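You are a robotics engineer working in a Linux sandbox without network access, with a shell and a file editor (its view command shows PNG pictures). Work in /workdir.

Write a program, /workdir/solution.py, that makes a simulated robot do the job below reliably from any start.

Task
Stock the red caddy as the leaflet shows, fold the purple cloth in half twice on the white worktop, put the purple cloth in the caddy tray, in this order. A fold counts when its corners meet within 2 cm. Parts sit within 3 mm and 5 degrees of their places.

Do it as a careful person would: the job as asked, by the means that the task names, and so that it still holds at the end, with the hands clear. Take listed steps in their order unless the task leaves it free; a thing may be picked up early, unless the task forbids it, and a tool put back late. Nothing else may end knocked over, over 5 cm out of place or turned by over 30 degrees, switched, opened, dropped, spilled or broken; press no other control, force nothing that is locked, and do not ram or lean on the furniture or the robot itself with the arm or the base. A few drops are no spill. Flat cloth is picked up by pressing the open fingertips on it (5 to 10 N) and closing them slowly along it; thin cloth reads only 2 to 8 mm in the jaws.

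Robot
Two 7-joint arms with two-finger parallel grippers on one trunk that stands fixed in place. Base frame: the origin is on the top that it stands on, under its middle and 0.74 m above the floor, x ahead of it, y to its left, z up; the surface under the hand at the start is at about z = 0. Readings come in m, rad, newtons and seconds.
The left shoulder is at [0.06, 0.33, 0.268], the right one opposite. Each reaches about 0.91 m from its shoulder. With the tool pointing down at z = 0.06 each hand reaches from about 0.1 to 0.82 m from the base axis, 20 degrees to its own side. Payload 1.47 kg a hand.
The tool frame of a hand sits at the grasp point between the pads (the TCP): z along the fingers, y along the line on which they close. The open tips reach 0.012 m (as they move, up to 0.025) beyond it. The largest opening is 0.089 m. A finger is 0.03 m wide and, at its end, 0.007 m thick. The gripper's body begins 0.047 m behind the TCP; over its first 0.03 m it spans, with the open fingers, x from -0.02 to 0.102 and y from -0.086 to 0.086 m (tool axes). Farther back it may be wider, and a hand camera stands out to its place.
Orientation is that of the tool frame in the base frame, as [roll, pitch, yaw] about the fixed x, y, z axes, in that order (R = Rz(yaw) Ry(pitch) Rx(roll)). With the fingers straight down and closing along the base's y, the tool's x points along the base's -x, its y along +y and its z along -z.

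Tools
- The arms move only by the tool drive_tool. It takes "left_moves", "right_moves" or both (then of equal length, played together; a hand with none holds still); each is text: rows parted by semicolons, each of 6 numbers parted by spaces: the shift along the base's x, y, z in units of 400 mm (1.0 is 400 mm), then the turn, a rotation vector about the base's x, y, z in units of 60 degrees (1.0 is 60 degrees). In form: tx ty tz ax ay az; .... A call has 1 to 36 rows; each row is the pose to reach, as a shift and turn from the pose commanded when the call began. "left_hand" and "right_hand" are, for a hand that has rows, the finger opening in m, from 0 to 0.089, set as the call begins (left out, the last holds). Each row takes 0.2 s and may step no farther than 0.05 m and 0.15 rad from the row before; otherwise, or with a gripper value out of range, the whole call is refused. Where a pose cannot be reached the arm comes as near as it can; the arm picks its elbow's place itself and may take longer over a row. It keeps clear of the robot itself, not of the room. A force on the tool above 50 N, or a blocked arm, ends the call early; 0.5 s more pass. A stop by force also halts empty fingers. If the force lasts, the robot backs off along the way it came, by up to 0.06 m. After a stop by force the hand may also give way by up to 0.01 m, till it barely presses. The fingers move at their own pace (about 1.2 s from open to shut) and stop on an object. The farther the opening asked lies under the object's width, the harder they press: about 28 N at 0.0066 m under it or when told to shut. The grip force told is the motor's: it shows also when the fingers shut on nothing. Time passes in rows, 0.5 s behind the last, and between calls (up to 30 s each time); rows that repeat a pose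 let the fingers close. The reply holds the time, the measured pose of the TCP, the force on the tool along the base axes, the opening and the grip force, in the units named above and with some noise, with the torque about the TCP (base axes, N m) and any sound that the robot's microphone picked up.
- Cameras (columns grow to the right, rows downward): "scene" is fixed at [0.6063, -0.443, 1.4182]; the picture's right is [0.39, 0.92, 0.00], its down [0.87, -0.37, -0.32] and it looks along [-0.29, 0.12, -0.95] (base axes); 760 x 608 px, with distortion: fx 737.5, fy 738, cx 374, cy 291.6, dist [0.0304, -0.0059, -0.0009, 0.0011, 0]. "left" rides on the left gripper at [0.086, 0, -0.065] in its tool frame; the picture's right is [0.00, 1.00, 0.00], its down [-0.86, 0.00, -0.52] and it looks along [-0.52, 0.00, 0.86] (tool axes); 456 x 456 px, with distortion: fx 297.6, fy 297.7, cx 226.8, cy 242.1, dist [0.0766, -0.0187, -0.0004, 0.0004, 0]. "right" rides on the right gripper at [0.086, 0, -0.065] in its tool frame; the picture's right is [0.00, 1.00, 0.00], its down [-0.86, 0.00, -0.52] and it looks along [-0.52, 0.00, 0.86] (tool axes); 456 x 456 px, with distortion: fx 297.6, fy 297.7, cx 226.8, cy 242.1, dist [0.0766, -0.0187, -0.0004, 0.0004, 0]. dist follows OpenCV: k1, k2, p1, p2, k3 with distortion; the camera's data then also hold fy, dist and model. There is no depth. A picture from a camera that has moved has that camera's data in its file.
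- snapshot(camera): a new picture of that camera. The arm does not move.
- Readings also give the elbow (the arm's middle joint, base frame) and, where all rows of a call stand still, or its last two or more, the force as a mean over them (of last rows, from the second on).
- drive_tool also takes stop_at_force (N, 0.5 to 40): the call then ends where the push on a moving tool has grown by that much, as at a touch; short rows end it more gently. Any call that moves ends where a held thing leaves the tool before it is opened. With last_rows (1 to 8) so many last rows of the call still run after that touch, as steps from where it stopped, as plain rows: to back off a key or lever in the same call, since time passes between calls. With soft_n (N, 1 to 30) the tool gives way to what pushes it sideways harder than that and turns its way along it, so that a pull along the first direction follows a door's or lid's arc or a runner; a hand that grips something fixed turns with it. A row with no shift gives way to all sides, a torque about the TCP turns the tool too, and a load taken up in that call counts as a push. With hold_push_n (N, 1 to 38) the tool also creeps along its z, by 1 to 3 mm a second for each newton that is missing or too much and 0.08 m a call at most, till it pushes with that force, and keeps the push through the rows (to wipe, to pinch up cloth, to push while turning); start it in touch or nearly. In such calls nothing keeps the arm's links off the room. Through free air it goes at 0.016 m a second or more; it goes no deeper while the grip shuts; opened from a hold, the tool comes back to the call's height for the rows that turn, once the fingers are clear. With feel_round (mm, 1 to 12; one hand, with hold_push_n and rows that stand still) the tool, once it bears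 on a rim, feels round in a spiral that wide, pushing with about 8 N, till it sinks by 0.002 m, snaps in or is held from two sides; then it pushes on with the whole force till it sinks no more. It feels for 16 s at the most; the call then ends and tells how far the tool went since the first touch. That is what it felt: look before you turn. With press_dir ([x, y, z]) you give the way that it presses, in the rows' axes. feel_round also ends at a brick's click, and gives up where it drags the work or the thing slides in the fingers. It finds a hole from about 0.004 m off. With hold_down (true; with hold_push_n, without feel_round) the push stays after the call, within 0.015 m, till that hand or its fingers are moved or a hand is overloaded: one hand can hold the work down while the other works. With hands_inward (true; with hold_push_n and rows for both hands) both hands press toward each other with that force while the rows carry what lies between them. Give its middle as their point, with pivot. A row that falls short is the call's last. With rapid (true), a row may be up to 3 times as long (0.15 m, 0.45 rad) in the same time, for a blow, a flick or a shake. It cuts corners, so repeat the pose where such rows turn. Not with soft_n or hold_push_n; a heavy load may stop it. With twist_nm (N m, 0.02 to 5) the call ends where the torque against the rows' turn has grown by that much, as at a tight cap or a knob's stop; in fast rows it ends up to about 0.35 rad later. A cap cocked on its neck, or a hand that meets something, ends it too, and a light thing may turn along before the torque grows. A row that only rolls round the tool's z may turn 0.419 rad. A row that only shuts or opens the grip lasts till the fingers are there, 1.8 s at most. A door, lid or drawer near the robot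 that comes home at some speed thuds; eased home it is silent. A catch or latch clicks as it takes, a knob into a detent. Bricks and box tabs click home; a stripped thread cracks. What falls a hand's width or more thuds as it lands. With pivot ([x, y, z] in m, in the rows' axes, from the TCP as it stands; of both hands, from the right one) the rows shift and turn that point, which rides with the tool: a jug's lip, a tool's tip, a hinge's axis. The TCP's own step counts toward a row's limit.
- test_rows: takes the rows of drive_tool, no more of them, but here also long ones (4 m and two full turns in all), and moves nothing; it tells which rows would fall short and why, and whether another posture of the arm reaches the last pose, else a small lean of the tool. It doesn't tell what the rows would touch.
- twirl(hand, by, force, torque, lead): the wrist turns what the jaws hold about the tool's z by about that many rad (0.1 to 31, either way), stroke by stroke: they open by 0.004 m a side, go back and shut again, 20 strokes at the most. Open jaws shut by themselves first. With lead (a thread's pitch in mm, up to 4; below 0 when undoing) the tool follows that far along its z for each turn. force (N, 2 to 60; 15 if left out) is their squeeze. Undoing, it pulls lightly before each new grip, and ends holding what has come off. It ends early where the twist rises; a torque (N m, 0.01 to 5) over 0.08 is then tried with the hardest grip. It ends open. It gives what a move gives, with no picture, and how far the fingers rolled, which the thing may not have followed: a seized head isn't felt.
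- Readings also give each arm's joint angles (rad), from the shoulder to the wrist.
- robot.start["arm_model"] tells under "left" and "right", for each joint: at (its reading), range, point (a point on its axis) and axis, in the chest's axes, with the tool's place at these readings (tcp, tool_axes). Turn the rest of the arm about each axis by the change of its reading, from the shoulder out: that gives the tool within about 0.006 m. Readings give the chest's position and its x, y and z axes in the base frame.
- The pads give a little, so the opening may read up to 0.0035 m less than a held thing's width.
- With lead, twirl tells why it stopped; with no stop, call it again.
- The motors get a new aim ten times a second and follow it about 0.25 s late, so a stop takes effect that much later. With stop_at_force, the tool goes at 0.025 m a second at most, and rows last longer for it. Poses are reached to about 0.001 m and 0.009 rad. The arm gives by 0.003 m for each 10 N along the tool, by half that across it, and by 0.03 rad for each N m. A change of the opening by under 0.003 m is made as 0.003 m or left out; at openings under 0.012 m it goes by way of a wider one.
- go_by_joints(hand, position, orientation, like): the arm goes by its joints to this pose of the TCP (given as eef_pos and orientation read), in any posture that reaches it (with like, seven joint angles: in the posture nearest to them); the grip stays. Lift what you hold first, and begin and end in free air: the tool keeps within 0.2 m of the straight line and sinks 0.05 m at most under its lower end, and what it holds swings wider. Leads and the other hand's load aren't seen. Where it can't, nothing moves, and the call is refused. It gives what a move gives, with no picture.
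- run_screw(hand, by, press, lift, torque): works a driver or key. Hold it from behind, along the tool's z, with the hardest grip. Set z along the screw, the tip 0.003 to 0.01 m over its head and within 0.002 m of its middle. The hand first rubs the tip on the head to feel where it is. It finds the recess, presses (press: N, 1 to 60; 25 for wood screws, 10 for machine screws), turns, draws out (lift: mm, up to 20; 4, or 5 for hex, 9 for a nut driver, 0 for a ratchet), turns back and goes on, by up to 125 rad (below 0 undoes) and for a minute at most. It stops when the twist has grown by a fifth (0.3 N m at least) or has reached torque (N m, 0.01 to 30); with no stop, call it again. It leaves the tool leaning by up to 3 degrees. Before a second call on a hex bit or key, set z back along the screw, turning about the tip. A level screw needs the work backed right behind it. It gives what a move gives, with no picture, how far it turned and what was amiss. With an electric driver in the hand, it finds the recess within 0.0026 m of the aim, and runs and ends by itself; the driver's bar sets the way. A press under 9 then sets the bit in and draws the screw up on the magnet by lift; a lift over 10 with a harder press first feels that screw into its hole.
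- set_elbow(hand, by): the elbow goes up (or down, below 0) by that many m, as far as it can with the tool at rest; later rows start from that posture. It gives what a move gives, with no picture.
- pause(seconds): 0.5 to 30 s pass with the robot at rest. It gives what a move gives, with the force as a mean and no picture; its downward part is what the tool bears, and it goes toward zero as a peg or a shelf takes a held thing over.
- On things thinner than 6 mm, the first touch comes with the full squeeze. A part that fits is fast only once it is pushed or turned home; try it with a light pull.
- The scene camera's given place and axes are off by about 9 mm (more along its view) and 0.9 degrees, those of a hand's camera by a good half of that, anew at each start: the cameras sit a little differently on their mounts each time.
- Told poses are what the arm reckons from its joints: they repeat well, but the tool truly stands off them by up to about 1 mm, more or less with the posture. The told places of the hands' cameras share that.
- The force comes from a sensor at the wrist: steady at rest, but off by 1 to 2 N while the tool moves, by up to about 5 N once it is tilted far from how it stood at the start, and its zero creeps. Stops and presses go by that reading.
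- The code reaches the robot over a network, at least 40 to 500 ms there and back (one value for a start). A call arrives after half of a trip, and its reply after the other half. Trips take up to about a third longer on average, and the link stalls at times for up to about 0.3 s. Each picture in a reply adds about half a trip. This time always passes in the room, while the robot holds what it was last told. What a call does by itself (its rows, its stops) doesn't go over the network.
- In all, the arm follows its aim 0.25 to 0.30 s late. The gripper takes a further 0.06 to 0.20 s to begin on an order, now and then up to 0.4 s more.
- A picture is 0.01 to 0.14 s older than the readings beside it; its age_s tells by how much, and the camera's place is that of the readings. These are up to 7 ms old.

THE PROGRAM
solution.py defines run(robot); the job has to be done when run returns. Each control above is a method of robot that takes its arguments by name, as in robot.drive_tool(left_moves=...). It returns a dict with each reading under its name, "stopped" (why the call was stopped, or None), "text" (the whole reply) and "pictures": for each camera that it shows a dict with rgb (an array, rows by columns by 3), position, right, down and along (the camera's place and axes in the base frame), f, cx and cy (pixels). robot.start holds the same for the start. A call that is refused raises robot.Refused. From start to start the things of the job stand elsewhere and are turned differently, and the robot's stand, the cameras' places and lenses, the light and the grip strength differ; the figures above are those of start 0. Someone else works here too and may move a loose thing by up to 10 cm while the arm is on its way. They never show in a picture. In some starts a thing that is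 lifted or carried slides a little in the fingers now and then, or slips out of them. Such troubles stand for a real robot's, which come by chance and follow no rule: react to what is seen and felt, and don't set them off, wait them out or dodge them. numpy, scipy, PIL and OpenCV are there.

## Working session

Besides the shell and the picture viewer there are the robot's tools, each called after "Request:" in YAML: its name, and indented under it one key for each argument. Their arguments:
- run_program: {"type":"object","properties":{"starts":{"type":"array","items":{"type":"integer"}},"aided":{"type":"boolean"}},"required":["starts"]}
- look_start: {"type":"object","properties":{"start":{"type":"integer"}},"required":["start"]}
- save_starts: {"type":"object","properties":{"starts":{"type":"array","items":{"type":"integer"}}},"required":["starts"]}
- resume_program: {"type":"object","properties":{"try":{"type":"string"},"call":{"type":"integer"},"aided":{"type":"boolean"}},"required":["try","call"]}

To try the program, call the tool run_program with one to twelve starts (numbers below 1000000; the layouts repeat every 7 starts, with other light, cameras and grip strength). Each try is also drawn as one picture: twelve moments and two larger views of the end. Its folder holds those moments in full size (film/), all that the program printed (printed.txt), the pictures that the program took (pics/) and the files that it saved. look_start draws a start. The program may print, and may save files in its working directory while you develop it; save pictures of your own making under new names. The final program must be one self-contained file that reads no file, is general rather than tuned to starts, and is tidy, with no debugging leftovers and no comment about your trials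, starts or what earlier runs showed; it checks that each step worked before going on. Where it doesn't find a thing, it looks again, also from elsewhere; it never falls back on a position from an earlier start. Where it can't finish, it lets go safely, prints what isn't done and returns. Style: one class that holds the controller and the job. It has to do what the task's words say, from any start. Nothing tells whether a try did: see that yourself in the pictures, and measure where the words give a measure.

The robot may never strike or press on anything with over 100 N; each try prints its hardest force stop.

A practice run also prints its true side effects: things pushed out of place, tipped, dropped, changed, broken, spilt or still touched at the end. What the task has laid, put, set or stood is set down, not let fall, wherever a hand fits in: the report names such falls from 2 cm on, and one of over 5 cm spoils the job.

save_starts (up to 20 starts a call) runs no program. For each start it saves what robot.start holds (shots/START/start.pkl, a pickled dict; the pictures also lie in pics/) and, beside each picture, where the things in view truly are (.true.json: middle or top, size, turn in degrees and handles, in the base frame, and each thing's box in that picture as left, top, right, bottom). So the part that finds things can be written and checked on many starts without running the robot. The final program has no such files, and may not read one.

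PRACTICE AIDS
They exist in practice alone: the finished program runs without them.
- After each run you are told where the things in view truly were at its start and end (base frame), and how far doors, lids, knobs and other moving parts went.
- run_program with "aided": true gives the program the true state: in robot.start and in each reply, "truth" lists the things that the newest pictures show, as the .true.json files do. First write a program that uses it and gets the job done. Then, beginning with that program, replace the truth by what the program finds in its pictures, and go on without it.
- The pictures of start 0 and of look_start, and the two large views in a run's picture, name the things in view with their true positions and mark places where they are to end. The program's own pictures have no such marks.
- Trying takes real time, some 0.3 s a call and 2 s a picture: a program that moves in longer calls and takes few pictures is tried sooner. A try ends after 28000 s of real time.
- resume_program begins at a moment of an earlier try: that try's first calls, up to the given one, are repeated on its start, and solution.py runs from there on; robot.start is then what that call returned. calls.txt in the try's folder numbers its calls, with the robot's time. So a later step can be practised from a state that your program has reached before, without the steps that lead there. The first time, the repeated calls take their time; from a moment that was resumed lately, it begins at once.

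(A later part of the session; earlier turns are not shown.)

```bash
cd /workdir; cat src/30_stock.py
```

```text
    # ------------------------------------------------------------ the caddy

    def search_caddy(self, hand):
        """Looks from one place after another till the caddy shows; returns that view."""
        for eye, side in (((0.42, 0.08, 0.36), -15), ((0.40, -0.12, 0.40), -30), ((0.42, 0.22, 0.40), 15),
                          ((0.45, 0.0, 0.50), 0)):
            view = self.look_from(hand, eye, at_height(eye - 0.2 * heading(side), 0.0), side)
            if view is None:
                continue
            self.white[hand] = self.white[hand] * white_of(view)
            view = self.look(hand)
            place = rough_caddy(view)
            if place is not None:
                self.caddy = place
                return view
        raise Trouble("the caddy was not found")

    def calibrate(self, hand):
        """Finds the caddy, and from its rims seen from several sides how the hand's camera truly sits."""
        for height in (0.24, 0.28, 0.21):
            self.mount[hand] = np.zeros(6)
            views = [self.search_caddy(hand)]
            row = on_caddy(self.caddy, 0.0, 0.0, RIM_Z)
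            for across_row, along_row, lower in ((0.18, 0.14, 0.0), (0.11, 0.0, 0.03), (0.12, -0.16, 0.0)):
                eye = on_caddy(self.caddy, across_row, along_row, height - lower)
                views.append(self.look_from(hand, eye, row, bearing(eye - row)))
            fit = fit_caddy([view for view in views if view is not None], self.caddy, PARTS)
            self.shift(hand, UP * (0.28 - self.aim[hand][0][2]))
            if fit is not None and fit[2] < 0.4:
                self.mount[hand], self.caddy = fit[:2]
                return
        raise Trouble("the caddy's sockets could not be measured")

    def refind_caddy(self, part=None):
        """Finds the caddy anew from over its tray, whatever stands in it or is held."""
        eye = on_caddy(self.caddy, 0.2, 0.0, 0.33)
        self.glide(*aimed(eye, on_caddy(self.caddy, 0.06, 0.0, 0.0), self.caddy[2]), part, within=0.05)
        view = self.look("right")
        place, score = match_rims(view, self.caddy, PARTS, 0.004)
        if score < 0.3:
            place = rough_caddy(view)
            if place is None:
                raise Trouble("the caddy is not where it was")
            place = match_rims(view, place, PARTS, 0.02)[0]
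        refitted = refit_caddy(view, place, PARTS, self.hidden_in(view, part))
        self.caddy = place if refitted is None else refitted

    def hidden_in(self, view, part):
        """The pixels that the stocked parts and the held one hide."""
        position, axes = self.pose("right")
        hidden = np.zeros_like(view.free)
        for other in self.stocked:
            hidden |= covered_by(view, above_rim(other), at_height(self.seat(other), RIM_Z), UP)
        if part is not None:
            hidden |= covered_by(view, part, position + axes @ self.held[0], axes @ self.held[1])
        return hidden

    def seat(self, part):
        return on_caddy(self.caddy, 0.0, part.seat, FLOOR_Z)

    def in_caddy(self, places, out):
        """Whether places lie over the caddy, no farther than `out` from its row toward the tray."""
        across_row, along_row, _ = np.transpose((places - at_height(self.caddy, 0.0)) @ tool(self.caddy[2]))
        return (across_row > -TRAY[0]) & (across_row < out) & (np.abs(along_row) < TRAY[3])

    def obstacles(self, but=None):
        """Posts for the parts, wherever they are, and for the caddy's walls and its row."""
        posts = [BRACKET]
        for part in PARTS:
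            if part in self.stocked:
                posts += posts_of(part, self.seat(part))
            elif part is not but and part.name in self.loose:
                posts += posts_of(part, *self.loose[part.name])
        along, out = np.arange(TRAY[2], TRAY[3] + 0.004, 0.007), np.arange(-TRAY[0], TRAY[1], 0.007)
        walls = [(x, y) for x in (-TRAY[0], 0.0, TRAY[0] - 0.002, TRAY[1] + 0.002) for y in along]
        walls += [(x, y) for x in out for y in (TRAY[2] - 0.002, TRAY[3] + 0.002)]
        return posts + [(*on_caddy(self.caddy, x, y, 0.0)[:2], 0.003, RIM_Z) for x, y in walls]

    # ------------------------------------------------------------ finding the parts

    def survey(self, wide):
        """Looks over the worktop from several sides and notes where the loose parts are."""
        places = [(-20, 0.40), (-45, 0.40), (-70, 0.40), (-95, 0.40)]
        if wide:
            places = [(68, 0.66), (52, 0.55), (35, 0.45), (8, 0.40)] + places
        self.shift("right", UP * max(0.25 - self.aim["right"][0][2], 0.0), jaws=JAWS_OPEN)
        views = [self.look("right") for way, radius in places
                 if self.swing("right", self.around("right", way, radius, 0.3), tool(way))]
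        grid = plan_grid(WORKTOP[0], WORKTOP[1] if wide else (WORKTOP[1][0], -0.1), 0.004, 0.0).reshape(-1, 3)
        for x, y, radius, _ in TALL:
            grid = grid[np.hypot(grid[:, 0] - x, grid[:, 1] - y) > radius + 0.01]
        on_row = grid[self.in_caddy(grid, TRAY[0])] + UP * RIM_Z
        coarse = plan_grid(*WORKTOP, 0.015, 0.015).reshape(-1, 3)
        purple, shown = (sum(pick(view.free & mask, project(view, coarse)) for view, mask in zip(views, masks))
                         for masks in ([view.masks["purple"] for view in views], [True] * len(views)))
        self.heap = [(x, y, 0.012, HEAP_Z) for x, y, _ in coarse[purple > 0.5 * shown]]
        self.loose = {}
        for part in sorted(PARTS, key=lambda p: p.paint[0][0] == "white"):
            if part in self.stocked:
                pose = (self.seat(part), UP)
            else:
                *pose, score = best_pose(views, part, *standing_poses(np.vstack([grid, on_row])))
                if wide and score < 0.5:
                    *lying, lying_score = best_pose(views, part, *lying_poses(part, grid[::2], (0.002, 0.022), 15))
                    pose, score = (lying, lying_score) if lying_score > score else (pose, score)
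                if score < 0.25:
                    continue
                self.loose[part.name] = tuple(pose)
            for view in views:
                view.free &= ~(covered_by(view, part, *pose) & ~view.masks["white"])

    def refresh(self, view, wanted):
        """Checks the standing parts against a new view; returns whether the wanted one was seen."""
        seen = False
        for part in PARTS:
            foot, axis = self.loose.get(part.name, (None, None))
            if foot is None or axis[2] < 0.98 or not paint_share(view, part, foot[None], axis[None])[1][0]:
                continue
            for spread in (0.012, 0.125):
                places = plan_grid(foot[:2] - spread, foot[:2] + spread, 0.002, foot[2]).reshape(-1, 3)
                found, _, score = best_pose([view], part, *standing_poses(places))
                if score > 0.45:
                    found = fit_part([view], part, lambda v: (found + np.r_[v, 0.0], UP), np.full(2, 0.01))[0]
                    self.loose[part.name] = (found, UP)
                    seen |= part is wanted
                    break
        return seen

    def measure_lying(self, part):
        """Looks at a fallen part from close by and from several sides; returns its foot and axis."""
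        foot, axis = self.loose[part.name]
        middle = foot + axis * height_of(part) / 2
        out = middle - self.base("right")
        ahead = np.interp(np.hypot(*out[:2]), (0.12, 0.3), (0.22, 0.12))
        views = []
        for side in bearing(out) + np.array([-45, -10, 30, -75, -105, 60, -130]):
            if len(views) < 3:
                views += filter(None, [self.look_from("right", middle + ahead * heading(side) + UP * 0.27, middle, side)])
        if len(views) < 2:
            raise Trouble(f"the hand can't get a look at the fallen {part.name}")
        places = plan_grid(middle[:2] - 0.045, middle[:2] + 0.045, 0.004, 0.0).reshape(-1, 3)
        foot, axis, _ = best_pose(views, part, *lying_poses(part, places, np.arange(0.002, 0.045, 0.007), 10))
        floor = FLOOR_Z * self.in_caddy(middle, TRAY[1])
        *pose, score = max((fit_lying(views, part, end, way, floor)
                            for end, way in ((foot, axis), (foot + axis * height_of(part), -axis))), key=lambda f: f[2])
        if score < 0.45:
            raise Trouble(f"the fallen {part.name} is not where it was")
        self.loose[part.name] = tuple(pose)
        return pose

    def measure_held(self, part, view):
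        """Corrects the held part's foot and axis in the tool frame by a view."""
        if self.opening("right") < part.grip * 0.55:
            raise Trouble(f"the {part.name} slipped out of the hand")
        position, axes = self.pose("right")
        foot, axis = self.held
        pads = float((UP * 0.008 - foot) @ axis)
        slide, tilt, aside = (g.reshape(-1, 1) for g in np.meshgrid(
            np.arange(-0.004, 0.02, 0.0007), np.radians(np.arange(-5, 5.1, 0.5)), (-0.0008, 0.0, 0.0008)))
        sideways = np.cross((0, 1, 0), axis)
        tilted = unit(axis + tilt * sideways)
        feet = foot + pads * axis - (pads + slide) * tilted + aside * sideways
        foot, axis, _ = best_pose([view], part, position + feet @ axes.T, tilted @ axes.T)
        foot, axis, share = fit_part([view], part, bent(foot, axis, pads),
                                     np.array([0.0005, 0.0005, 0.001, 0.01, 0.01]), reaches=(3, 2))
        if share > 0.4:
            self.held = (foot - position) @ axes, axis @ axes

    # ------------------------------------------------------------ handling the parts

    def route(self, goal):
        """A line for the right hand that keeps off its column, the worktop's edges and the parts that stand about."""
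        start = self.aim["right"][0]
        if np.hypot(*(goal - start)[:2]) < 0.1:
            return np.array([start, goal])
        grid = plan_grid(*WORKTOP, 0.01, 0.0)
        cost = 1 + 30000 * nearness(np.linalg.norm(grid - self.base("right"), axis=2), 0.205)
        cost += 80 * nearness(np.minimum(grid[..., :2] - WORKTOP[0], WORKTOP[1] - grid[..., :2]).min(2), 0.2)
        for x, y, _, _ in TALL:
            cost += 300 * nearness(np.linalg.norm(grid - (x, y, 0), axis=2), 0.15)
        for foot in [foot for foot, _ in self.loose.values()] + [self.seat(part) for part in self.stocked]:
            cost += 60 * nearness(np.linalg.norm((grid - foot)[..., :2], axis=2), 0.12)
        cost += 30 * nearness(np.linalg.norm(grid - on_caddy(self.caddy, 0.0, TRAY[2], 0.0), axis=2), 0.14)
        return cheapest_way(grid, cost, start, goal)

    def glide(self, position, axes, part=None, jaws=None, within=0.004):
        """Takes the right hand to a pose: up, across no higher than needed, and down; slowly if it holds a part."""
        points = hand_points(jaws or self.opening("right"))[::3]
        if part is not None:
            points = np.vstack([points, part_points(part, *self.held)])
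        step = 0.035 if part is None else 0.016
        poses = [self.aim["right"]] + self.along("right", self.route(position), axes, step)
        posts = np.array(self.obstacles() + self.heap)
        heights = []
        for at, turned in poses:
            spread = points @ turned.T
            over = cdist(posts[:, :2], (at + spread)[:, :2]) < posts[:, 2:3] + 0.022
            heights.append(np.max(over * posts[:, 3:] - spread[:, 2]) + (0.035 if part is None else 0.02))
        heights = np.maximum(ndimage.maximum_filter1d(heights, 3), [at[2] for at, _ in poses])
        heights = np.max(heights - 0.02 * np.abs(np.subtract.outer(*[np.arange(len(poses))] * 2)), axis=1)
        path = [(at_height(at, z), turned) for (at, turned), z in zip(poses, heights)]
        if self.move("right", *path, (position, axes), step=step + 0.011, jaws=jaws, rest=1):
            raise Trouble(self.state["stopped"])
        if not self.arrived("right", position, within):
            raise Trouble("the right hand could not get to its place")

    def best_grasp(self, options, opening, part, aside=0.0):
        """Of (cost, position, axes) options, the cheapest with room for the fingers that the arm gets to and from."""
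        points = np.vstack([hand_points(opening), hand_points(min(opening, part.grip))])
        posts = [post for post in self.obstacles(but=part) + TALL if np.hypot(*(options[0][1][:2] - post[:2])) < 0.22]
        ranked = []
        for cost, position, axes in options:
            roll = wrap(bearing(position - self.base("right")) - yaw_of(axes))
            room = clearance(points @ axes.T + position, posts)
            cost += sum(nearness(np.linalg.norm(position - p) + 0.05 * np.linalg.norm(axes - a), 0.05) for p, a in self.tried)
            if room > 0.0015 and abs(roll) < 168:
                ranked.append((cost + abs(roll) / 900 - min(room, 0.012) / 0.02, position, axes))
        line = self.route(at_height(options[0][1] + aside, max(options[0][1][2] + 0.06, 0.2)))
        for _, position, axes in sorted(ranked, key=lambda option: option[0])[:16]:
            visit = [(at, axes) for at in (position + UP * 0.055, position, position + UP * 0.04, line[-1])]
            if self.reaches("right", *self.along("right", line, axes, 0.035)[::-4][::-1], *visit):
                self.tried.append((position, axes))
                return position, axes
        return None

    def take(self, part, position, axes):
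        """Lowers the open hand round a part and closes on it."""
        if self.move("right", (position, axes), step=0.01, stop_at_force=4, rest=1):
            raise Trouble(f"the hand met something on its way down to the {part.name}")
        self.set_jaws("right", 0.0)
        if not part.grip * 0.75 < self.opening("right") < part.grip + 0.002:
            raise Trouble(f"the {part.name} was not between the fingers")
        foot, axis = self.loose.pop(part.name)
        self.held = (foot - position) @ axes * (1, 0, 1), unit(axis @ axes * (1, 0, 1))

    def pick_standing(self, part):
        """Takes a standing part by its top."""
        opening = min(part.grip + 0.024, JAWS_OPEN)
        for _ in range(4):
            foot = self.loose[part.name][0]
            pads = foot + UP * (height_of(part) - part.depth - 0.008)
            out = foot - self.base("right")
            least = np.interp(np.hypot(*out[:2]), (0.11, 0.14, 0.2, 0.21), (20, 14, 7, 0))
            options = []
            for lean in (least, least + 8, least + 16):
                for roll in range(-150, 151, 15) if lean == 0 else range(-30, 31, 15):
                    axes = tool(bearing(out) + roll, lean)
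                    options.append((lean / 30 + abs(roll) / 600, pads - 0.008 * axes[:, 2], axes))
            grasp = self.best_grasp(options, opening, part)
            if grasp is None:
                raise Trouble(f"there is no room to take the {part.name}")
            position, axes = grasp
            above = at_height(position, foot[2] + height_of(part) + 0.045)
            self.glide(above + unit(out) * least / 700, axes, jaws=opening)
            if not self.refresh(self.look("right"), part):
                raise Trouble(f"the {part.name} is not where it was")
            moved = self.loose[part.name][0] - foot
            if np.linalg.norm(moved) < 0.008:
                self.move("right", (above + moved - UP * 0.01, axes))
                return self.take(part, position + moved, axes)
        raise Trouble(f"the {part.name} does not stay put")

    def carried_to(self, foot, axes, axis=UP):
        """The tool pose, turned as little as may be from `axes`, that has the held part at `foot` along `axis`."""
        way = np.cross(axes @ self.held[1], axis)
        axes = turn(unit(way) * np.arctan2(np.linalg.norm(way), axes @ self.held[1] @ axis)) @ axes
        return foot - axes @ self.held[0], axes

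    def let_go(self, part, gap, away):
        self.held = None
        self.set_jaws("right", min(part.grip + gap, JAWS_OPEN))
        self.shift("right", away, step=0.025)

    def set_in_tray(self, part):
        """Sets the held part down in the middle of the tray by touch: upright if the grasp allows, else on its side."""
        foot = on_caddy(self.caddy, 0.135, -0.02, FLOOR_Z)
        way = bearing(foot - self.base("right"))
        axes, axis = tool(way - 15, 30 * self.held[0][0] / height_of(part)), UP
        if self.held[1][2] > -0.5:
            camera_at_top = self.held[1][0] > 0
            axes, axis = tool(way - 145 * camera_at_top), heading(way + (-145 if camera_at_top else 180))
            foot = on_caddy(self.caddy, 0.16, 0.02, FLOOR_Z + part.grip / 2) - axis * height_of(part) / 2
        position, axes = self.carried_to(foot, axes, axis)
        self.glide(position + UP * 0.04, axes, part)
        self.measure_held(part, self.look("right"))
        position, axes = self.carried_to(foot, axes, axis)
        self.move("right", (position + UP * 0.03, axes), (position - UP * 0.012, axes), step=0.004, stop_at_force=2)
        self.let_go(part, 0.03, -0.05 * axes[:, 2] + UP * 0.03)
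        self.loose[part.name] = (foot, axis)

    def pick_lying(self, part, ways):
        """Takes a fallen part in an early one of these ways (height up it, yaw from its axis, lean, roll) that fits."""
        foot, axis = self.loose[part.name]
        for opening in (part.grip + 0.018, part.grip + 0.008):
            options = []
            for height, yaw, lean, roll in ways:
                axes = turn(axis * np.radians(roll)) @ tool(bearing(axis) + yaw, lean)
                lowest = (hand_points(part.grip) @ axes.T)[:, 2].min()
                depth = min(part.grip / 2 - 0.003, 0.014 + abs(lean) / 4000 + abs(roll) / 2000) + 0.012 * abs(axis[2])
                options.append((len(options) / 60,
                                foot + axis * height - axes[:, 2] * (depth + lowest) / axes[2, 2], axes))
            grasp = self.best_grasp(options, opening, part)
            if grasp is not None:
                self.glide(grasp[0] + UP * (part.grip + 0.015), grasp[1], jaws=opening)
                self.take(part, *grasp)
                return True
        return False

    def roll_free(self, part):
        """Rolls a fallen part away from what it lies against, with the shut fingers on its back."""
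        foot, axis = self.loose[part.name]
        posts, side = self.obstacles(but=part) + TALL, heading(bearing(axis) + 90)
        side = max(side, -side, key=lambda s: clearance(part_points(part, foot + 0.03 * s, axis), posts))
        top = foot + axis * height_of(part) * 0.45 + UP * (part.grip / 2 + tip_reach(0.0))
        options = [(abs(ahead), top + ahead * side, tool(bearing(side) + yaw))
                   for yaw in (0, 180) for ahead in (-0.005, 0.0, 0.005, 0.008)]
        grasp = self.best_grasp(options, 0.0, part)
        if grasp is None:
            raise Trouble(f"there is no room to get at the fallen {part.name}")
        self.glide(grasp[0] + UP * 0.02, grasp[1], jaws=0.0)
        self.shift("right", -UP * 0.028, step=0.002, stop_at_force=2)
        stroke = 2 * (0.013 - (grasp[0] - top) @ side)
        self.shift("right", np.zeros(3), hold_push_n=4, rest=3)
        self.shift("right", side * stroke, step=0.002, hold_push_n=4, rest=4)
        self.shift("right", UP * 0.02, step=0.004)
        self.loose[part.name] = (foot + side * stroke / 2, axis)

    def stand_up(self, part):
        """Stands a fallen part up in the tray; where it lies awkwardly, it is first laid there the right way round."""
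        length = height_of(part)
        for _ in range(5):
            foot, axis = self.measure_lying(part)
            hard = max(foot[2], foot[2] + axis[2] * length) < FLOOR_Z + part.grip / 2 + 0.003
            if hard and self.pick_lying(part, [(length * 0.76, 180, lean, 0) for lean in (-45, -38)]):
                return self.set_in_tray(part)
            if self.pick_lying(part, [(length * share, yaw, lean, roll)
                                      for lean, roll in ((0, 0), (0, 12), (0, -12), (20, 0), (-20, 0), (0, 24), (0, -24))
                                      for share in (0.5, 0.65, 0.35, 0.78) for yaw in (180, 0)]):
                self.set_in_tray(part)
            else:
                self.roll_free(part)
            self.shift("right", UP * max(0.22 - self.aim["right"][0][2], 0.0), jaws=JAWS_OPEN)
        raise Trouble(f"the fallen {part.name} could not be stood up")

    def socket_pose(self, part):
        """The tool pose that seats the held part, or holds it a few millimetres short where the hand needs that."""
        options = []
        for yaw in range(-180, 180, 6):
            position, axes = self.carried_to(self.seat(part), tool(yaw))
            options += [(short / 0.015, position + UP * short, axes) for short in (0.0, 0.005, 0.01)]
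        return self.best_grasp(options, part.grip + 0.008, part, 0.065 * heading(self.caddy[2]))

    def upright_in_socket(self, part, axes):
        """The tool pose near `axes` that has the held part in its socket; it leans off the other arm if it must."""
        for lean in (0, 2, 4):
            axis = unit(UP + np.radians(lean) * unit(self.seat(part) - self.base("left")))
            position, axes = self.carried_to(self.seat(part) + 0.02 * (UP - axis), axes, axis)
            if self.reaches("right", (position + UP * 0.06, axes), (position, axes)):
                break
        return position, axes

    def insert(self, part, position, axes):
        """Measures part and socket from beside the socket, then lowers the part into it."""
        short = round((position + axes @ self.held[0])[2] - FLOOR_Z, 4)
        refound = False
        for attempt in range(4):
            beside = self.carried_to(on_caddy(self.caddy, 0.065, part.seat, RIM_Z + 0.025), axes)
            if np.linalg.norm(beside[0] - self.aim["right"][0]) < 0.08:
                self.move("right", beside, step=0.016, rest=1)
            else:
                self.glide(*beside, part)
            view = self.look("right")
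            self.measure_held(part, view)
            position, axes = self.pose("right")
            place = refit_caddy(view, self.caddy, PARTS, self.hidden_in(view, part))
            if place is not None:
                self.caddy = place
            elif not refound:
                refound = True
                self.refind_caddy(part)
                continue
            drift = self.aim["right"][0] - position, turn_between(axes, self.aim["right"][1])
            position, axes = self.upright_in_socket(part, axes)
            position, axes = position + drift[0], turn(drift[1]) @ axes
            over = position + UP * (RIM_Z - FLOOR_Z + 0.012)
            if self.move("right", (over + UP * 0.008, axes), (over, axes), step=0.016, rest=1) \
                    or not self.arrived("right", over):
                raise Trouble(f"the {part.name} did not get over its socket")
            self.move("right", (position + UP * (short or -0.003), axes), step=0.005, stop_at_force=3, rest=1)
            if self.opening("right") < part.grip * 0.55:
                raise Trouble(f"the {part.name} slipped out of the hand")
            if attempt and (self.pose("right")[0] - position)[2] > 0.02:
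                self.move("right", self.aim["right"], hold_push_n=8, feel_round=3, press_dir=[0, 0, -1], rest=2)
                self.move("right", (at_height(self.aim["right"][0], position[2] + short), axes),
                          step=0.005, stop_at_force=3)
            if (self.pose("right")[0] - position)[2] < 0.016:
                return self.leave_row(part)
            self.shift("right", UP * 0.02)
        raise Trouble(f"the {part.name} does not go into its socket")

    def leave_row(self, part):
        """Lets go of a seated part and takes the hand out toward the tray, rising no more than it must."""
        def room(way):
            spreads = (points + way[0] + share * way[1] - UP * 0.008 for share in np.linspace(0.1, 1.0, 10))
            return min(0.002, *(clearance(spread, posts) for spread in spreads))

        self.let_go(part, 0.012, UP * 0.035)
        position, axes = self.aim["right"]
        points = position + hand_points(self.opening("right"))[::3] @ axes.T
        posts = self.obstacles() + posts_of(part, self.seat(part))
        up, out = max(((UP * rise, 0.09 * heading(self.caddy[2] + aside))
                       for rise in np.arange(0.005, 0.06, 0.005) for aside in (0, 15, -15)), key=room)
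        self.move("right", (position + up, axes), (position + up + out, axes), step=0.025)

    def is_seated(self, part):
        """Whether the part shows in its socket, seen from over the tray."""
        places = np.vstack([self.seat(part) + plan_grid((-0.003, -0.003), (0.0035, 0.0035), 0.001, rise).reshape(-1, 3)
                            for rise in RIM_Z - FLOOR_Z + np.arange(0.0, 0.045, 0.002)])
        for along_row in min(part.seat, 0.03) + np.array([0.0, -0.05]):
            eye = on_caddy(self.caddy, 0.19, along_row, 0.28)
            self.glide(*aimed(eye, self.seat(part) + UP * 0.02, bearing(eye - self.seat(part))), jaws=JAWS_OPEN, within=0.05)
            foot, _, score = best_pose([self.look("right")], above_rim(part), *standing_poses(places))
            if score > 0.4 and foot[2] < RIM_Z + 0.009:
                return True
        return False

    def stock_part(self, part):
        if part.name not in self.loose:
            raise Trouble(f"the {part.name} was not found")
        if self.loose[part.name][1][2] < 0.98:
            self.stand_up(part)
        self.pick_standing(part)
        target = self.socket_pose(part)
        if target is None:
            self.set_in_tray(part)
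            self.pick_standing(part)
            target = self.socket_pose(part)
        if target is None:
            raise Trouble(f"the hand has no room at the {part.name}'s socket")
        self.insert(part, *target)
        if not self.is_seated(part):
            raise Trouble(f"the {part.name} does not show in its socket")

    def free_hand(self, part):
        """After a mishap: sets down what the right hand still holds, and opens it."""
        self.shift("right", np.zeros(3), rest=4)
        if self.held is not None and self.opening("right") > part.grip * 0.55:
            try:
                self.set_in_tray(part)
            except Trouble:
                self.shift("right", -UP * 0.2 * (self.opening("right") > part.grip * 0.55), step=0.005, stop_at_force=2)
        self.let_go(part, 0.03, UP * 0.06)
        self.shift("right", UP * max(0.22 - self.aim["right"][0][2], 0.0))
        self.swing("right", self.around("right", 35, 0.4, 0.27), tool(35))

    def stock(self):
        self.survey(wide=False)
        for part in PARTS:
            self.tried = []
            for attempt in range(9):
                try:
                    if attempt:
                        self.free_hand(part)
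                        self.refind_caddy()
                        if self.is_seated(part):
                            break
                        self.survey(wide=True)
                    self.stock_part(part)
                    break
                except Trouble as trouble:
                    print(f"Trying again: {trouble}")
            else:
                raise Trouble(f"the {part.name} could not be stocked")
            self.loose.pop(part.name, None)
            self.stocked.append(part)
```

```bash
cd /workdir; cat src/40_cloth.py src/15_cloth_vision.py
```

```text
    # ------------------------------------------------------------ holding the cloth

    def fingers_at(self, hand, point, yaw, opening=0.0):
        """The pose with the fingertips at a point: upright, but leaning out where the arm's own column is near."""
        out = at_height(point, 0.0) - self.base(hand)
        lean = np.interp(np.linalg.norm(out) + 0.2 * point[2], (0.12, 0.2, 0.204), (23, 7, 0))
        return tipped(np.array(point, float), tool(yaw, lean, bearing(out)), opening)

    def fingertips(self, hand):
        position, axes = self.pose(hand)
        return position + axes[:, 2] * tip_reach(self.opening(hand))

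    def raised(self, hand, by):
        return self.fingertips(hand) + UP * by, yaw_of(self.aim[hand][1])

    def span(self):
        return np.linalg.norm(self.fingertips("left") - self.fingertips("right"))

    def holds(self, hand):
        return 0.0007 < self.opening(hand) < 0.02

    def wait_aside(self, hand):
        """Takes an empty hand up and out of the other's way."""
        way = 10.0 if hand == "left" else -55.0
        position = self.around(hand, way, 0.42, 0.3)
        if not self.arrived(hand, position):
            self.shift(hand, UP * max(0.16 - self.aim[hand][0][2], 0.0))
            self.swing(hand, position, tool(way))

    def fits(self, hand, position, axes):
        """Whether the arm reaches a pose, with room for the hand and with the wrist free to turn outward."""
        roll = wrap(yaw_of(axes) - bearing(position - self.base(hand))) * (1 if hand == "left" else -1)
        posts = self.obstacles() + TALL
        if hand == "left" and np.linalg.norm((position - self.base("right"))[:2]) < 0.19:
            return False
        if hand == "right" and self.holds("left"):
            other, other_axes = self.pose("left")
            posts += [(*(other + ahead * other_axes[:, 0])[:2], radius, 1.0) for ahead, radius in ((0, 0.075), (0.09, 0.04))]
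        return (-85 < roll < 165 and self.posture(hand, position, axes)[1] < 0.004
                and clearance(hand_points(0.04) @ axes.T + position, posts) > 0.003)

    def hover(self, hand, position, axes, jaws):
        """Brings an empty hand to a pose, from above."""
        start, start_axes = self.aim[hand]
        if np.linalg.norm(position - start) > 0.12 or np.linalg.norm(turn_between(start_axes, axes)) > 0.8:
            self.shift(hand, UP * max(0.13 - start[2], 0.0))
            high = at_height(position, max(position[2], 0.13))
            away = unit(at_height(high - self.pose(OTHER[hand])[0], 0.0))
            asides = (0.0 * UP, 0.05 * away, 0.05 * UP + 0.09 * unit(away + unit(at_height(start - high, 0.0))))
            if not any(self.swing(hand, high + aside, axes) for aside in asides):
                raise Trouble(f"the {hand} hand can't get over the cloth")
        above = at_height(position, max(position[2], self.aim[hand][0][2])), axes
        if self.move(hand, above, above, (position, axes), jaws=jaws, step=0.035, rest=1) \
                or not self.arrived(hand, position, 0.006):
            raise Trouble(f"the {hand} hand can't get down to the cloth")

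    def press(self, hand, point, yaw, opening, push, rows):
        """Presses the fingertips on the cloth."""
        self.hover(hand, *self.fingers_at(hand, at_height(point, 0.014), yaw, opening), opening)
        self.shift(hand, -UP * 0.026, step=0.005, stop_at_force=4)
        self.shift(hand, np.zeros(3), rest=rows, hold_push_n=push)

    def pinch(self, grips, openings=(0.04,)):
        """Presses the open fingertips on the cloth at (point, yaw) and closes them along it, through these openings.

        Returns whether every hand caught it.
        """
        for hand, (point, yaw) in grips.items():
            self.press(hand, point, yaw, openings[0], PUSH, 3)
        for width in (*openings[1:], 0.0):
            self.drive({hand: [self.aim[hand]] for hand in grips}, jaws=dict.fromkeys(grips, width),
                       rest=0 if width else 5, hold_push_n=PUSH)
        return all(self.holds(hand) for hand in grips)

    def through(self, hand, places):
        """Tool poses through places (fingertips, yaw), with others between them so that the wrist doesn't wind up."""
        poses = []
        for (start, start_yaw), (end, yaw) in zip([self.raised(hand, 0.0)] + places, places):
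            before, after = (bearing(np.subtract(point, self.base(hand))) for point in (start, end))
            turned = wrap(yaw - after) - wrap(start_yaw - before) + wrap(after - before)
            poses += [self.fingers_at(hand, np.add(start, end) / 2, start_yaw + turned / 2),
                      self.fingers_at(hand, end, yaw)]
        return poses

    def tow(self, poses, step, rest):
        """Takes the hands that hold the cloth through poses, together."""
        if self.drive(poses, step=step, rest=rest) or not all(self.holds(hand) for hand in poses):
            raise Trouble("the cloth slipped out of a hand")
        if not all(self.arrived(hand, way[-1][0], 0.01) for hand, way in poses.items()):
            raise Trouble("the hands could not carry the cloth all the way")

    def carry(self, ways, step=0.02, rest=1):
        """Takes the fingertips that hold the cloth through places (point, yaw)."""
        self.tow({hand: self.through(hand, places) for hand, places in ways.items()}, step, rest)

    def carry_between(self, middles, span, **options):
        """Carries the cloth between both hands, which face outward and keep `span` apart along y."""
        half = heading(90) * span / 2
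        self.carry({"left": [(middle + half, 90) for middle in middles],
                    "right": [(middle - half, -90) for middle in middles]}, **options)

    def release(self, hands, opening=0.04):
        """Opens the fingers and draws them back."""
        self.drive({hand: [self.aim[hand]] for hand in hands}, jaws=dict.fromkeys(hands, opening))
        self.drive({hand: [(self.aim[hand][0] - 0.08 * self.aim[hand][1][:, 2], self.aim[hand][1])] for hand in hands},
                   step=0.02)

    # ------------------------------------------------------------ spreading the cloth

    def view_cloth(self, expected=-0.24):
        """The cloth from above, through the right hand's camera, from as many places along y as it takes."""
        views = []
        others = (-0.44, -0.65) if self.holds("left") else (-0.44, -0.24, -0.05, 0.1, -0.65)
        for y in (expected, *(y for y in others if y != expected)):
            self.shift("right", UP * max(0.13 - self.aim["right"][0][2], 0.0), jaws=JAWS_OPEN)
            if self.swing("right", np.array([0.3, y, 0.27]), tool(0, -8)):
                views.append(self.look("right"))
                plan = cloth_plan(views)
                if plan is not None and np.mean(plan.hidden) < 0.03:
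                    return plan
        return cloth_plan(views) if views else None

    def way_in(self, hand, point, yaw):
        """A yaw near this one, or else its opposite, that lets the hand pinch upright at a point; or None."""
        ways = yaw + np.array([0, -10, 10, -20, 20, 180]) if point[0] < WORKTOP[1][0] - 0.02 else ()
        return next((way for way in ways if self.fits(hand, *tipped(point, tool(way)))), None)

    def best_tip(self, plan, hand, toward, weight=2.0):
        """Of the tips that a hand gets at, one that is like a corner and far toward a bearing; or None."""
        def cost(tip):
            return (np.interp(tip.shares[1], (0.1, 0.21, 0.29, 0.5), (0.2, 0, 0, 0.8)) - weight * tip.at @ heading(toward)
                    + sum(0.3 * nearness(np.linalg.norm(tip.at - at), 0.03) for at in self.tried))

        for tip in sorted(tips_of(plan) if plan else [], key=cost):
            if (hand == "right" or tip.at[1] < -0.075) \
                    and self.way_in(hand, tip.at - 0.03 * tip.out, bearing(tip.out)) is not None:
                return tip
        return None

    def take_tip(self, hand, seen):
        """Looks at a tip from straight above and pinches it."""
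        if seen is None:
            raise Trouble(f"the {hand} hand gets at no tip of the cloth")
        self.tried.append(seen.at)
        for side in bearing(seen.out) + np.array([0, 45, -45, 90, -90, 135, -135, 180]):
            over = at_height(seen.at + 0.015 * heading(side), 0.16) - tool(side) @ CAMERA_AT, tool(side)
            if self.fits(hand, *over):
                self.hover(hand, *over, 0.06)
                break
        plan = cloth_plan([self.look(hand)])
        tips = [tip for tip in (tips_of(plan) if plan else []) if np.linalg.norm(tip.at - seen.at) < 0.035]
        if not tips:
            raise Trouble("the cloth is not where it was")
        tip = min(tips, key=lambda tip: tip.shares.sum() + 3 * np.linalg.norm(tip.at - seen.at))
        for depth in (0.009, 0.014, 0.02):
            point, yaw, opening = bite_of(plan, tip, depth)
            way = self.way_in(hand, point, yaw)
            if way is not None:
                if self.pinch({hand: (point, way)}, [opening]):
                    return
                self.release([hand], opening)
        raise Trouble("the cloth could not be pinched")

    def take_flank(self, plan):
        """Pinches the cloth with the right hand a little short of the end opposite the left hand, and to one side."""
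        held = at_height(self.fingertips("left"), 0.0)
        end = plan.outline[np.linalg.norm(plan.outline - held, axis=1).argmax()]
        flanks = plan.outline[np.abs(np.linalg.norm(plan.outline - end, axis=1) - 0.075) < 0.001]
        for at in sorted(flanks, key=lambda at: -abs(np.cross(at - held, unit(end - held))[2])):
            out = outward(plan, at)
            way = self.way_in("right", at - 0.012 * out, bearing(out))
            if way is not None and self.pinch({"right": (at - 0.012 * out, way)}):
                return
        raise Trouble("the cloth's side could not be pinched")

    def lay_alone(self, hand):
        """Lets the cloth hang from one hand and lays it along the worktop, so that its lowest corner trails."""
        point, yaw = self.raised(hand, max(0.2 - self.fingertips(hand)[2], 0.0))
        middle = np.array([0.3, -0.2, max(point[2], 0.25)])
        self.tow({hand: [tipped(point, self.aim[hand][1]), self.fingers_at(hand, middle, yaw)]}, 0.03, 0)
        roll = np.clip(wrap(yaw - bearing(middle - self.base(hand))), -60, 60)
        way = [(np.array([0.325, y, z]), bearing((0.325, y, 0.0) - self.base(hand)) + roll) for y, z in TRAIL[hand]]
        self.carry({hand: way[:1]}, 0.03, rest=6)
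        self.carry({hand: way[1:]}, 0.02)
        self.release([hand])

    def stretch(self):
        """Lifts the cloth in both hands and draws them apart till it is taut; returns their distance."""
        def tension():
            return (self.state["right_ft_force"][1] - self.state["left_ft_force"][1]) / 2

        span = np.clip(0.255, self.span() - 0.05, self.span() - 0.005)
        self.carry({hand: [self.raised(hand, 0.05)] for hand in HANDS}, rest=0)
        self.carry_between([(0.3, -0.1 - span / 2, 0.34)], span, step=0.025, rest=5)
        slack = tension()
        while span < 0.425 and tension() < slack + 0.7:
            span += 0.006
            self.carry_between([(0.3, -0.1 - span / 2, 0.34)], span, rest=2)
        return span - 0.008

    def lay_out(self, span):
        """Lays the cloth down toward the worktop's edge and a little over it, if it proves to hang by a whole side."""
        y = -0.083 - span / 2
        way = [(x, y, z) for x, z in LAY]
        self.carry_between([(0.3, y, 0.33), way[0]], span, step=0.03, rest=6)
        self.carry_between(way[1:4], span, step=0.018)
        laid = plan_grid((LAY[2][0] - 0.055, y - 0.13), (LAY[2][0] - 0.01, y + 0.12), 0.005, 0.002)
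        if purple_share([self.look(hand) for hand in HANDS], laid) < 0.95:
            return False
        self.carry_between(way[4:], span, rest=2)
        self.release(HANDS)
        return True

    def draw_over_edge(self, span, y, *ends):
        """Lowers the hanging cloth before the worktop and draws it back over the edge, which smooths it."""
        high = (0.435, max(y, -0.135 - span / 2), self.fingertips("left")[2])
        self.carry_between([high, (0.435, y, 0.097)], span, rest=2)
        self.carry_between([(x, y, z) for x, z in ((0.39, 0.057), (0.33, 0.022), *ends)], span, step=0.012, rest=2)

    def take_second(self):
        """Pinches the cloth beside the left hand with the right one; returns whether it got a corner within a side."""
        plan = self.view_cloth()
        if plan is None:
            raise Trouble("the cloth was not found")
        tip = self.best_tip(plan, "right", -20)
        if tip is not None and tip.shares[1] < CORNER and np.linalg.norm((tip.at - self.fingertips("left"))[:2]) < 0.33:
            self.take_tip("right", tip)
            return True
        self.take_flank(plan)
        return False

    def spread(self, plan, stage):
        """Takes the cloth a step nearer to lying flat; returns the stage that it should have reached by that.

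        A heap that shows no corner is trailed out long. Held at one end and off its diagonal, the cloth lies down
        with a neighbouring corner standing out alone. Held by neighbouring corners, it lies down flat.
        """
        tip = self.best_tip(plan, "left", 60)
        corner = tip is not None and tip.shares[1] < CORNER and stage in ("found", "laid", "rough", "drawn")
        if not corner and (tip is None or tip.at[1] - plan.outline[:, 1].min() < 0.27 or stage == "strip"):
            self.take_tip("right", self.best_tip(plan, "right", 90, 8.0))
            self.lay_alone("right")
            return "heap"
        self.wait_aside("right")
        self.take_tip("left", tip)
        self.carry({"left": [self.raised("left", 0.03), ((0.35, -0.12, 0.05), 10)]}, 0.015)
        pair, span = self.take_second(), self.stretch()
        if stage == "found" and pair and 0.25 < span < 0.305 and self.lay_out(span):
            return "laid"
        if not pair or span > 0.305:
            self.draw_over_edge(span, -0.135 - span / 2, (0.17, 0.005))
            self.release(["right"])
            self.take_tip("right", self.best_tip(self.view_cloth(), "right", 20, 6.0))
            span = self.stretch()
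        self.draw_over_edge(span, -0.15 - max(span, 0.28) / 2, *DRAW_ON)
        self.release(HANDS)
        return "drawn" if 0.255 < span < 0.305 else "rough"

    # ------------------------------------------------------------ folding the cloth

    def flatten(self, corners):
        """Presses the curl out of the spread cloth's two near corners."""
        for hand, corner, inward in (("right", corners[0], 45), ("left", corners[1], -45)):
            self.press(hand, corner + 0.016 * heading(inward), 0 if hand == "right" else 45, 0.0, 8, 10)
            self.release([hand], 0.0)
            self.wait_aside(hand)

    def lift_by_midline(self, left, right, turns, openings):
        """Pinches the cloth at both ends of a line, the hands in these turns, and lifts it till its halves hang together."""
        way = unit(left - right)
        grips = {"left": (left - 0.013 * way, bearing(way)), "right": (right + 0.013 * way, bearing(-way))}
        for hands in turns:
            if not self.pinch({hand: grips[hand] for hand in hands}, openings):
                self.release(HANDS)
                raise Trouble("the cloth's edge could not be pinched")
        self.carry({hand: [self.raised(hand, 0.166)] for hand in HANDS}, 0.018, rest=2)
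        return self.span()

    def fold_first(self, hem, beyond, extra):
        """Lifts the spread cloth by its middle and draws it back onto the worktop over the edge.

        The middle is measured from a hem's left and right corner toward places beyond them on the cloth's sides.
        """
        half = np.linalg.norm(hem[0] - hem[1]) / 2 + extra
        span = self.lift_by_midline(*(hem + half * unit(beyond - hem)), [["right"], ["left"]], [0.04])
        self.draw_over_edge(span, -0.235, (0.25, 0.005))
        self.release(HANDS)

    def fold_second(self, corners):
        """Lifts the strip by its middle and lays it down toward the caddy.

        Both hands close at once and slowly, so that both layers rise into one ridge. The left hand, which has the
        open edges, leans and runs ahead, so that it draws their corners even.
        """
        self.wait_aside("right")
        along = unit(corners[2] - corners[3])
        span = self.lift_by_midline(corners[2:].mean(0) + 0.0025 * along, corners[:2].mean(0), [HANDS], SLOWLY)
        poses = {hand: [] for hand in HANDS}
        for x, y, z, lean, ahead in LANDING:
            point = np.array([x, y, z])
            poses["left"].append(tipped(point, tool(0, lean, 90)))
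            poses["right"].append(self.fingers_at("right", point - span * heading(ahead), 180))
        self.tow({hand: way[:1] for hand, way in poses.items()}, 0.02, 4)
        self.tow({hand: way[1:] for hand, way in poses.items()}, 0.012, 2)
        self.release(HANDS, 0.022)

    def stow(self, corners):
        """Draws the folded cloth by its crease over the caddy's wall into the tray."""
        way = unit(corners[1] + corners[2] - corners[0] - corners[3])
        point = corners[1:3].mean(0) - 0.005 * way
        if not self.pinch({"right": (point, bearing(way) - 90)}):
            raise Trouble("the folded cloth could not be pinched")
        self.carry({"right": [(on_caddy(self.caddy, *place), self.caddy[2] + yaw) for place, yaw in (
            ((0.165, -0.17, 0.087), 10), ((0.145, -0.11, 0.092), 10), ((0.145, -0.04, 0.057), 0),
            ((0.148, 0.03, 0.027), 0), ((0.148, 0.085, 0.011), 0))]}, step=0.012, rest=2)
        self.release(["right"], 0.035)

    def in_tray(self, corners):
        across_row, along_row, _ = np.transpose((corners - at_height(self.caddy, 0.0)) @ tool(self.caddy[2]))
        return np.all((across_row > TRAY[0]) & (across_row < TRAY[1]) & (np.abs(along_row) < TRAY[3]))

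    def put_down(self):
        """After a mishap: lays what the hands still hold of the cloth on the worktop."""
        for _ in range(3):
            self.drive({hand: [self.aim[hand]] for hand in HANDS}, rest=3)
            holding = [hand for hand in HANDS if self.holds(hand)]
            try:
                if len(holding) == 2:
                    span = self.span()
                    self.carry({hand: [self.raised(hand, max(0.15 - self.fingertips(hand)[2], 0.0))] for hand in HANDS})
                    self.carry_between([(0.3, -0.14 - span / 2, 0.2), (0.21, -0.14 - span / 2, 0.02)], span)
                    return self.release(HANDS)
                for hand in HANDS:
                    if hand not in holding:
                        self.release([hand], JAWS_OPEN)
                        self.wait_aside(hand)
                return self.lay_alone(*holding) if holding else None
            except Trouble as trouble:
                print(f"Trying again: {trouble}")
        self.drive({hand: [(at_height(self.aim[hand][0], 0.1), self.aim[hand][1])] for hand in holding}, step=0.02)
        self.release(holding)

    def next_step(self, plan, stage):
        """Takes the step that the cloth's shape calls for; returns the stage that it should have reached by that."""
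        if stage in ("square", "stowed"):
            corners = oblong(plan, (0.151, 0.168), (0.151, 0.168), 0.0075 if stage == "square" else 0.012)
            if corners is not None and self.in_tray(corners):
                return "done"
            if corners is not None:
                self.stow(corners)
                return "stowed"
        elif stage == "strip":
            corners = oblong(plan, (0.145, 0.168), (0.3, 0.325))
            if corners is not None:
                self.fold_second(corners)
                return "square"
        elif stage == "drawn":
            corners = oblong(far_part(plan), (0.165, 0.2), (0.288, 0.325), 0.012)
            if corners is not None and plan.outline[:, 0].max() < WORKTOP[1][0] - 0.003:
                corners = at_outline(far_part(plan), corners)
                self.fold_first(corners[[2, 3]], corners[[1, 0]], 0.0)
                return "strip"
        elif stage in ("found", "laid"):
            corners = oblong(plan, (0.19, 0.25), (0.3, 0.325))
            if corners is not None:
                self.flatten(corners)
                self.fold_first(corners[[1, 0]], corners[[2, 3]], 0.002)
                return "strip"
        return self.spread(plan, stage)

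    def fold_and_stow(self, stage="found"):
        """Looks at the cloth before every step, till it lies folded in the tray."""
        failed = False
        for _ in range(60):
            self.wait_aside("left")
            plan = self.view_cloth({"stowed": 0.1, "drawn": -0.3, "rough": -0.3}.get(stage, -0.24))
            if plan is None:
                raise Trouble("the cloth was not found")
            try:
                stage, failed, self.tried = self.next_step(plan, stage), False, []
            except Trouble as trouble:
                print(f"Trying again: {trouble}")
                if failed or any(self.holds(hand) for hand in HANDS):
                    stage = "heap"
                failed = True
                self.put_down()
            if stage == "done":
                return
        raise Trouble("the cloth could not be folded and laid in the tray")
# ---------------------------------------------------------------- the cloth

def cloth_plan(views, z=0.002):
    """The cloth from above, a millimetre to the cell: the places that are purple in every view that shows them."""
    def judged(grid):
        pixels = [project(view, grid) for view in views]
        shown = [pick(view.free, at) for view, at in zip(views, pixels)]
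        bare = [seen & (sample(view.masks["purple"], at) < 0.5) for view, at, seen in zip(views, pixels, shown)]
        return np.any(shown, axis=0) & ~np.any(bare, axis=0), np.any(shown, axis=0)

    coarse = plan_grid(WORKTOP[0], np.add(WORKTOP[1], 0.06), 0.006, z)
    labels, count = ndimage.label(ndimage.binary_opening(judged(coarse)[0]))
    if not count:
        return None
    spots = coarse[labels == np.bincount(labels[labels > 0]).argmax()]
    grid = plan_grid(spots.min(0) - 0.07, spots.max(0) + 0.07, 0.001, z)
    cloth, shown = judged(grid)
    labels = ndimage.label(ndimage.binary_closing(cloth, iterations=1))[0]
    cloth = ndimage.binary_fill_holes(labels == np.bincount(labels[labels > 0]).argmax())
    outline = max(cv2.findContours(np.uint8(cloth), cv2.RETR_EXTERNAL, cv2.CHAIN_APPROX_NONE)[0], key=len)[:, 0]
    cells = outline[:, 1], outline[:, 0]
    return SimpleNamespace(grid=grid, cloth=cloth, outline=grid[cells], hidden=disc_mean(~shown, 10)[cells] > 0.01)


def on_plan(plan, layer, points):
    return pick(layer, (points - plan.grid[0, 0])[..., 1::-1] / 0.001)


def disc_mean(layer, radius):
    disc = np.float32(np.hypot(*np.ogrid[-radius:radius + 1, -radius:radius + 1]) <= radius)
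    return cv2.filter2D(np.float32(layer), -1, disc / disc.sum(), borderType=cv2.BORDER_CONSTANT)


def outward(plan, at):
    """The way out of the cloth at a place of its outline."""
    return unit(at - plan.grid[plan.cloth & (np.linalg.norm(plan.grid - at, axis=2) < 0.02)].mean(0))


def tips_of(plan):
    """The outline's pointed places, each with the way that it points and the cloth's share of discs round it."""
    shares = np.column_stack([on_plan(plan, disc_mean(plan.cloth, radius), plan.outline) for radius in (7, 16)])
    blunt = shares.mean(1)
    tips = []
    for k in np.flatnonzero((blunt == ndimage.minimum_filter1d(blunt, 41, mode="wrap")) & ~plan.hidden):
        at = plan.outline[k]
        if all(np.linalg.norm(at - tip.at) > 0.01 for tip in tips):
            tips.append(SimpleNamespace(at=at, out=outward(plan, at), shares=shares[k]))
    return tips


def quadrangle(plan):
    """The corners of the four straight sides that fit the cloth's outline, and how far the outline strays from them."""
    outline = plan.outline[:, :2]
    corners = cv2.boxPoints(cv2.minAreaRect(np.float32(outline * 1000))) / 1000.0
    for _ in range(3):
        ways = unit(np.roll(corners, -1, 0) - corners)
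        normals = ways[:, ::-1] * (1, -1)
        off = np.abs(outline @ normals.T - (corners * normals).sum(1))
        lines = [cv2.fitLine(np.float32(outline[off.argmin(1) == k] * 1000), cv2.DIST_L1, 0, 0.01, 0.01).ravel()
                 for k in range(4)]
        rows = np.array([(way_y, -way_x, (way_y * x - way_x * y) / 1000) for way_x, way_y, x, y in lines])
        corners = np.array([np.linalg.lstsq(rows[[k - 1, k], :2], rows[[k - 1, k], 2], rcond=None)[0] for k in range(4)])
    return np.column_stack([corners, np.zeros(4)]), float(off.min(1).max())


def oblong(plan, across_x, along_y, rough=0.009):
    """The corners (near right, near left, far left, far right) if the cloth lies as a neat oblong of this size."""
    corners, stray = quadrangle(plan)
    corners = corners[np.argsort([(-90.0 - bearing(corner - corners.mean(0))) % 360 for corner in corners])]
    sides = np.linalg.norm(corners - np.roll(corners, -1, 0), axis=1)
    fits = all(low < side < high for side, (low, high) in zip(sides, (along_y, across_x) * 2))
    return corners if fits and stray < rough else None


def far_part(plan):
    """The outline of the cloth's farthest 19 cm."""
    return SimpleNamespace(outline=np.maximum(plan.outline, (plan.outline[:, 0].max() - 0.19, -np.inf, -np.inf)))


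def at_outline(plan, points):
    return plan.outline[cdist(points, plan.outline).argmin(1)]


def bite_of(plan, tip, depth):
    """Where, which way and how wide the open fingers go down to take in a tip: a narrow one by its last `depth`."""
    if tip.shares[1] > 0.24:
        return tip.at - (depth + 0.011) * tip.out, bearing(tip.out), 0.04
    near = plan.grid[plan.cloth & (np.linalg.norm(plan.grid - tip.at, axis=2) < 0.06)]
    off = np.linalg.norm(near - tip.at, axis=1)
    end, rest = near[off < 0.012], near[off > 0.018]
    options = []
    for yaw in bearing(tip.out) + np.arange(-90, 91, 5):
        out, side = heading(yaw), heading(yaw + 90)
        middle = out * ((end @ out).max() - depth + 0.015) + side * (end @ side).mean()
        beyond = np.maximum(np.abs((rest - middle) @ np.column_stack([out, side])) - (0.015, 0.022), 0.0)
        options.append((nearness(np.linalg.norm(beyond, axis=1), 0.016).sum() + abs(yaw - bearing(tip.out)) / 5, yaw, middle))
    _, yaw, middle = min(options, key=lambda option: option[0])
    return middle, yaw, 0.03


def purple_share(views, points):
    """How many of the points that the views show are cloth in them."""
    pixels = [project(view, points) for view in views]
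    shown = sum(pick(view.free, at).sum() for view, at in zip(views, pixels))
    return sum(pick(view.free & view.masks["purple"], at).sum() for view, at in zip(views, pixels)) / max(shown, 1)
```

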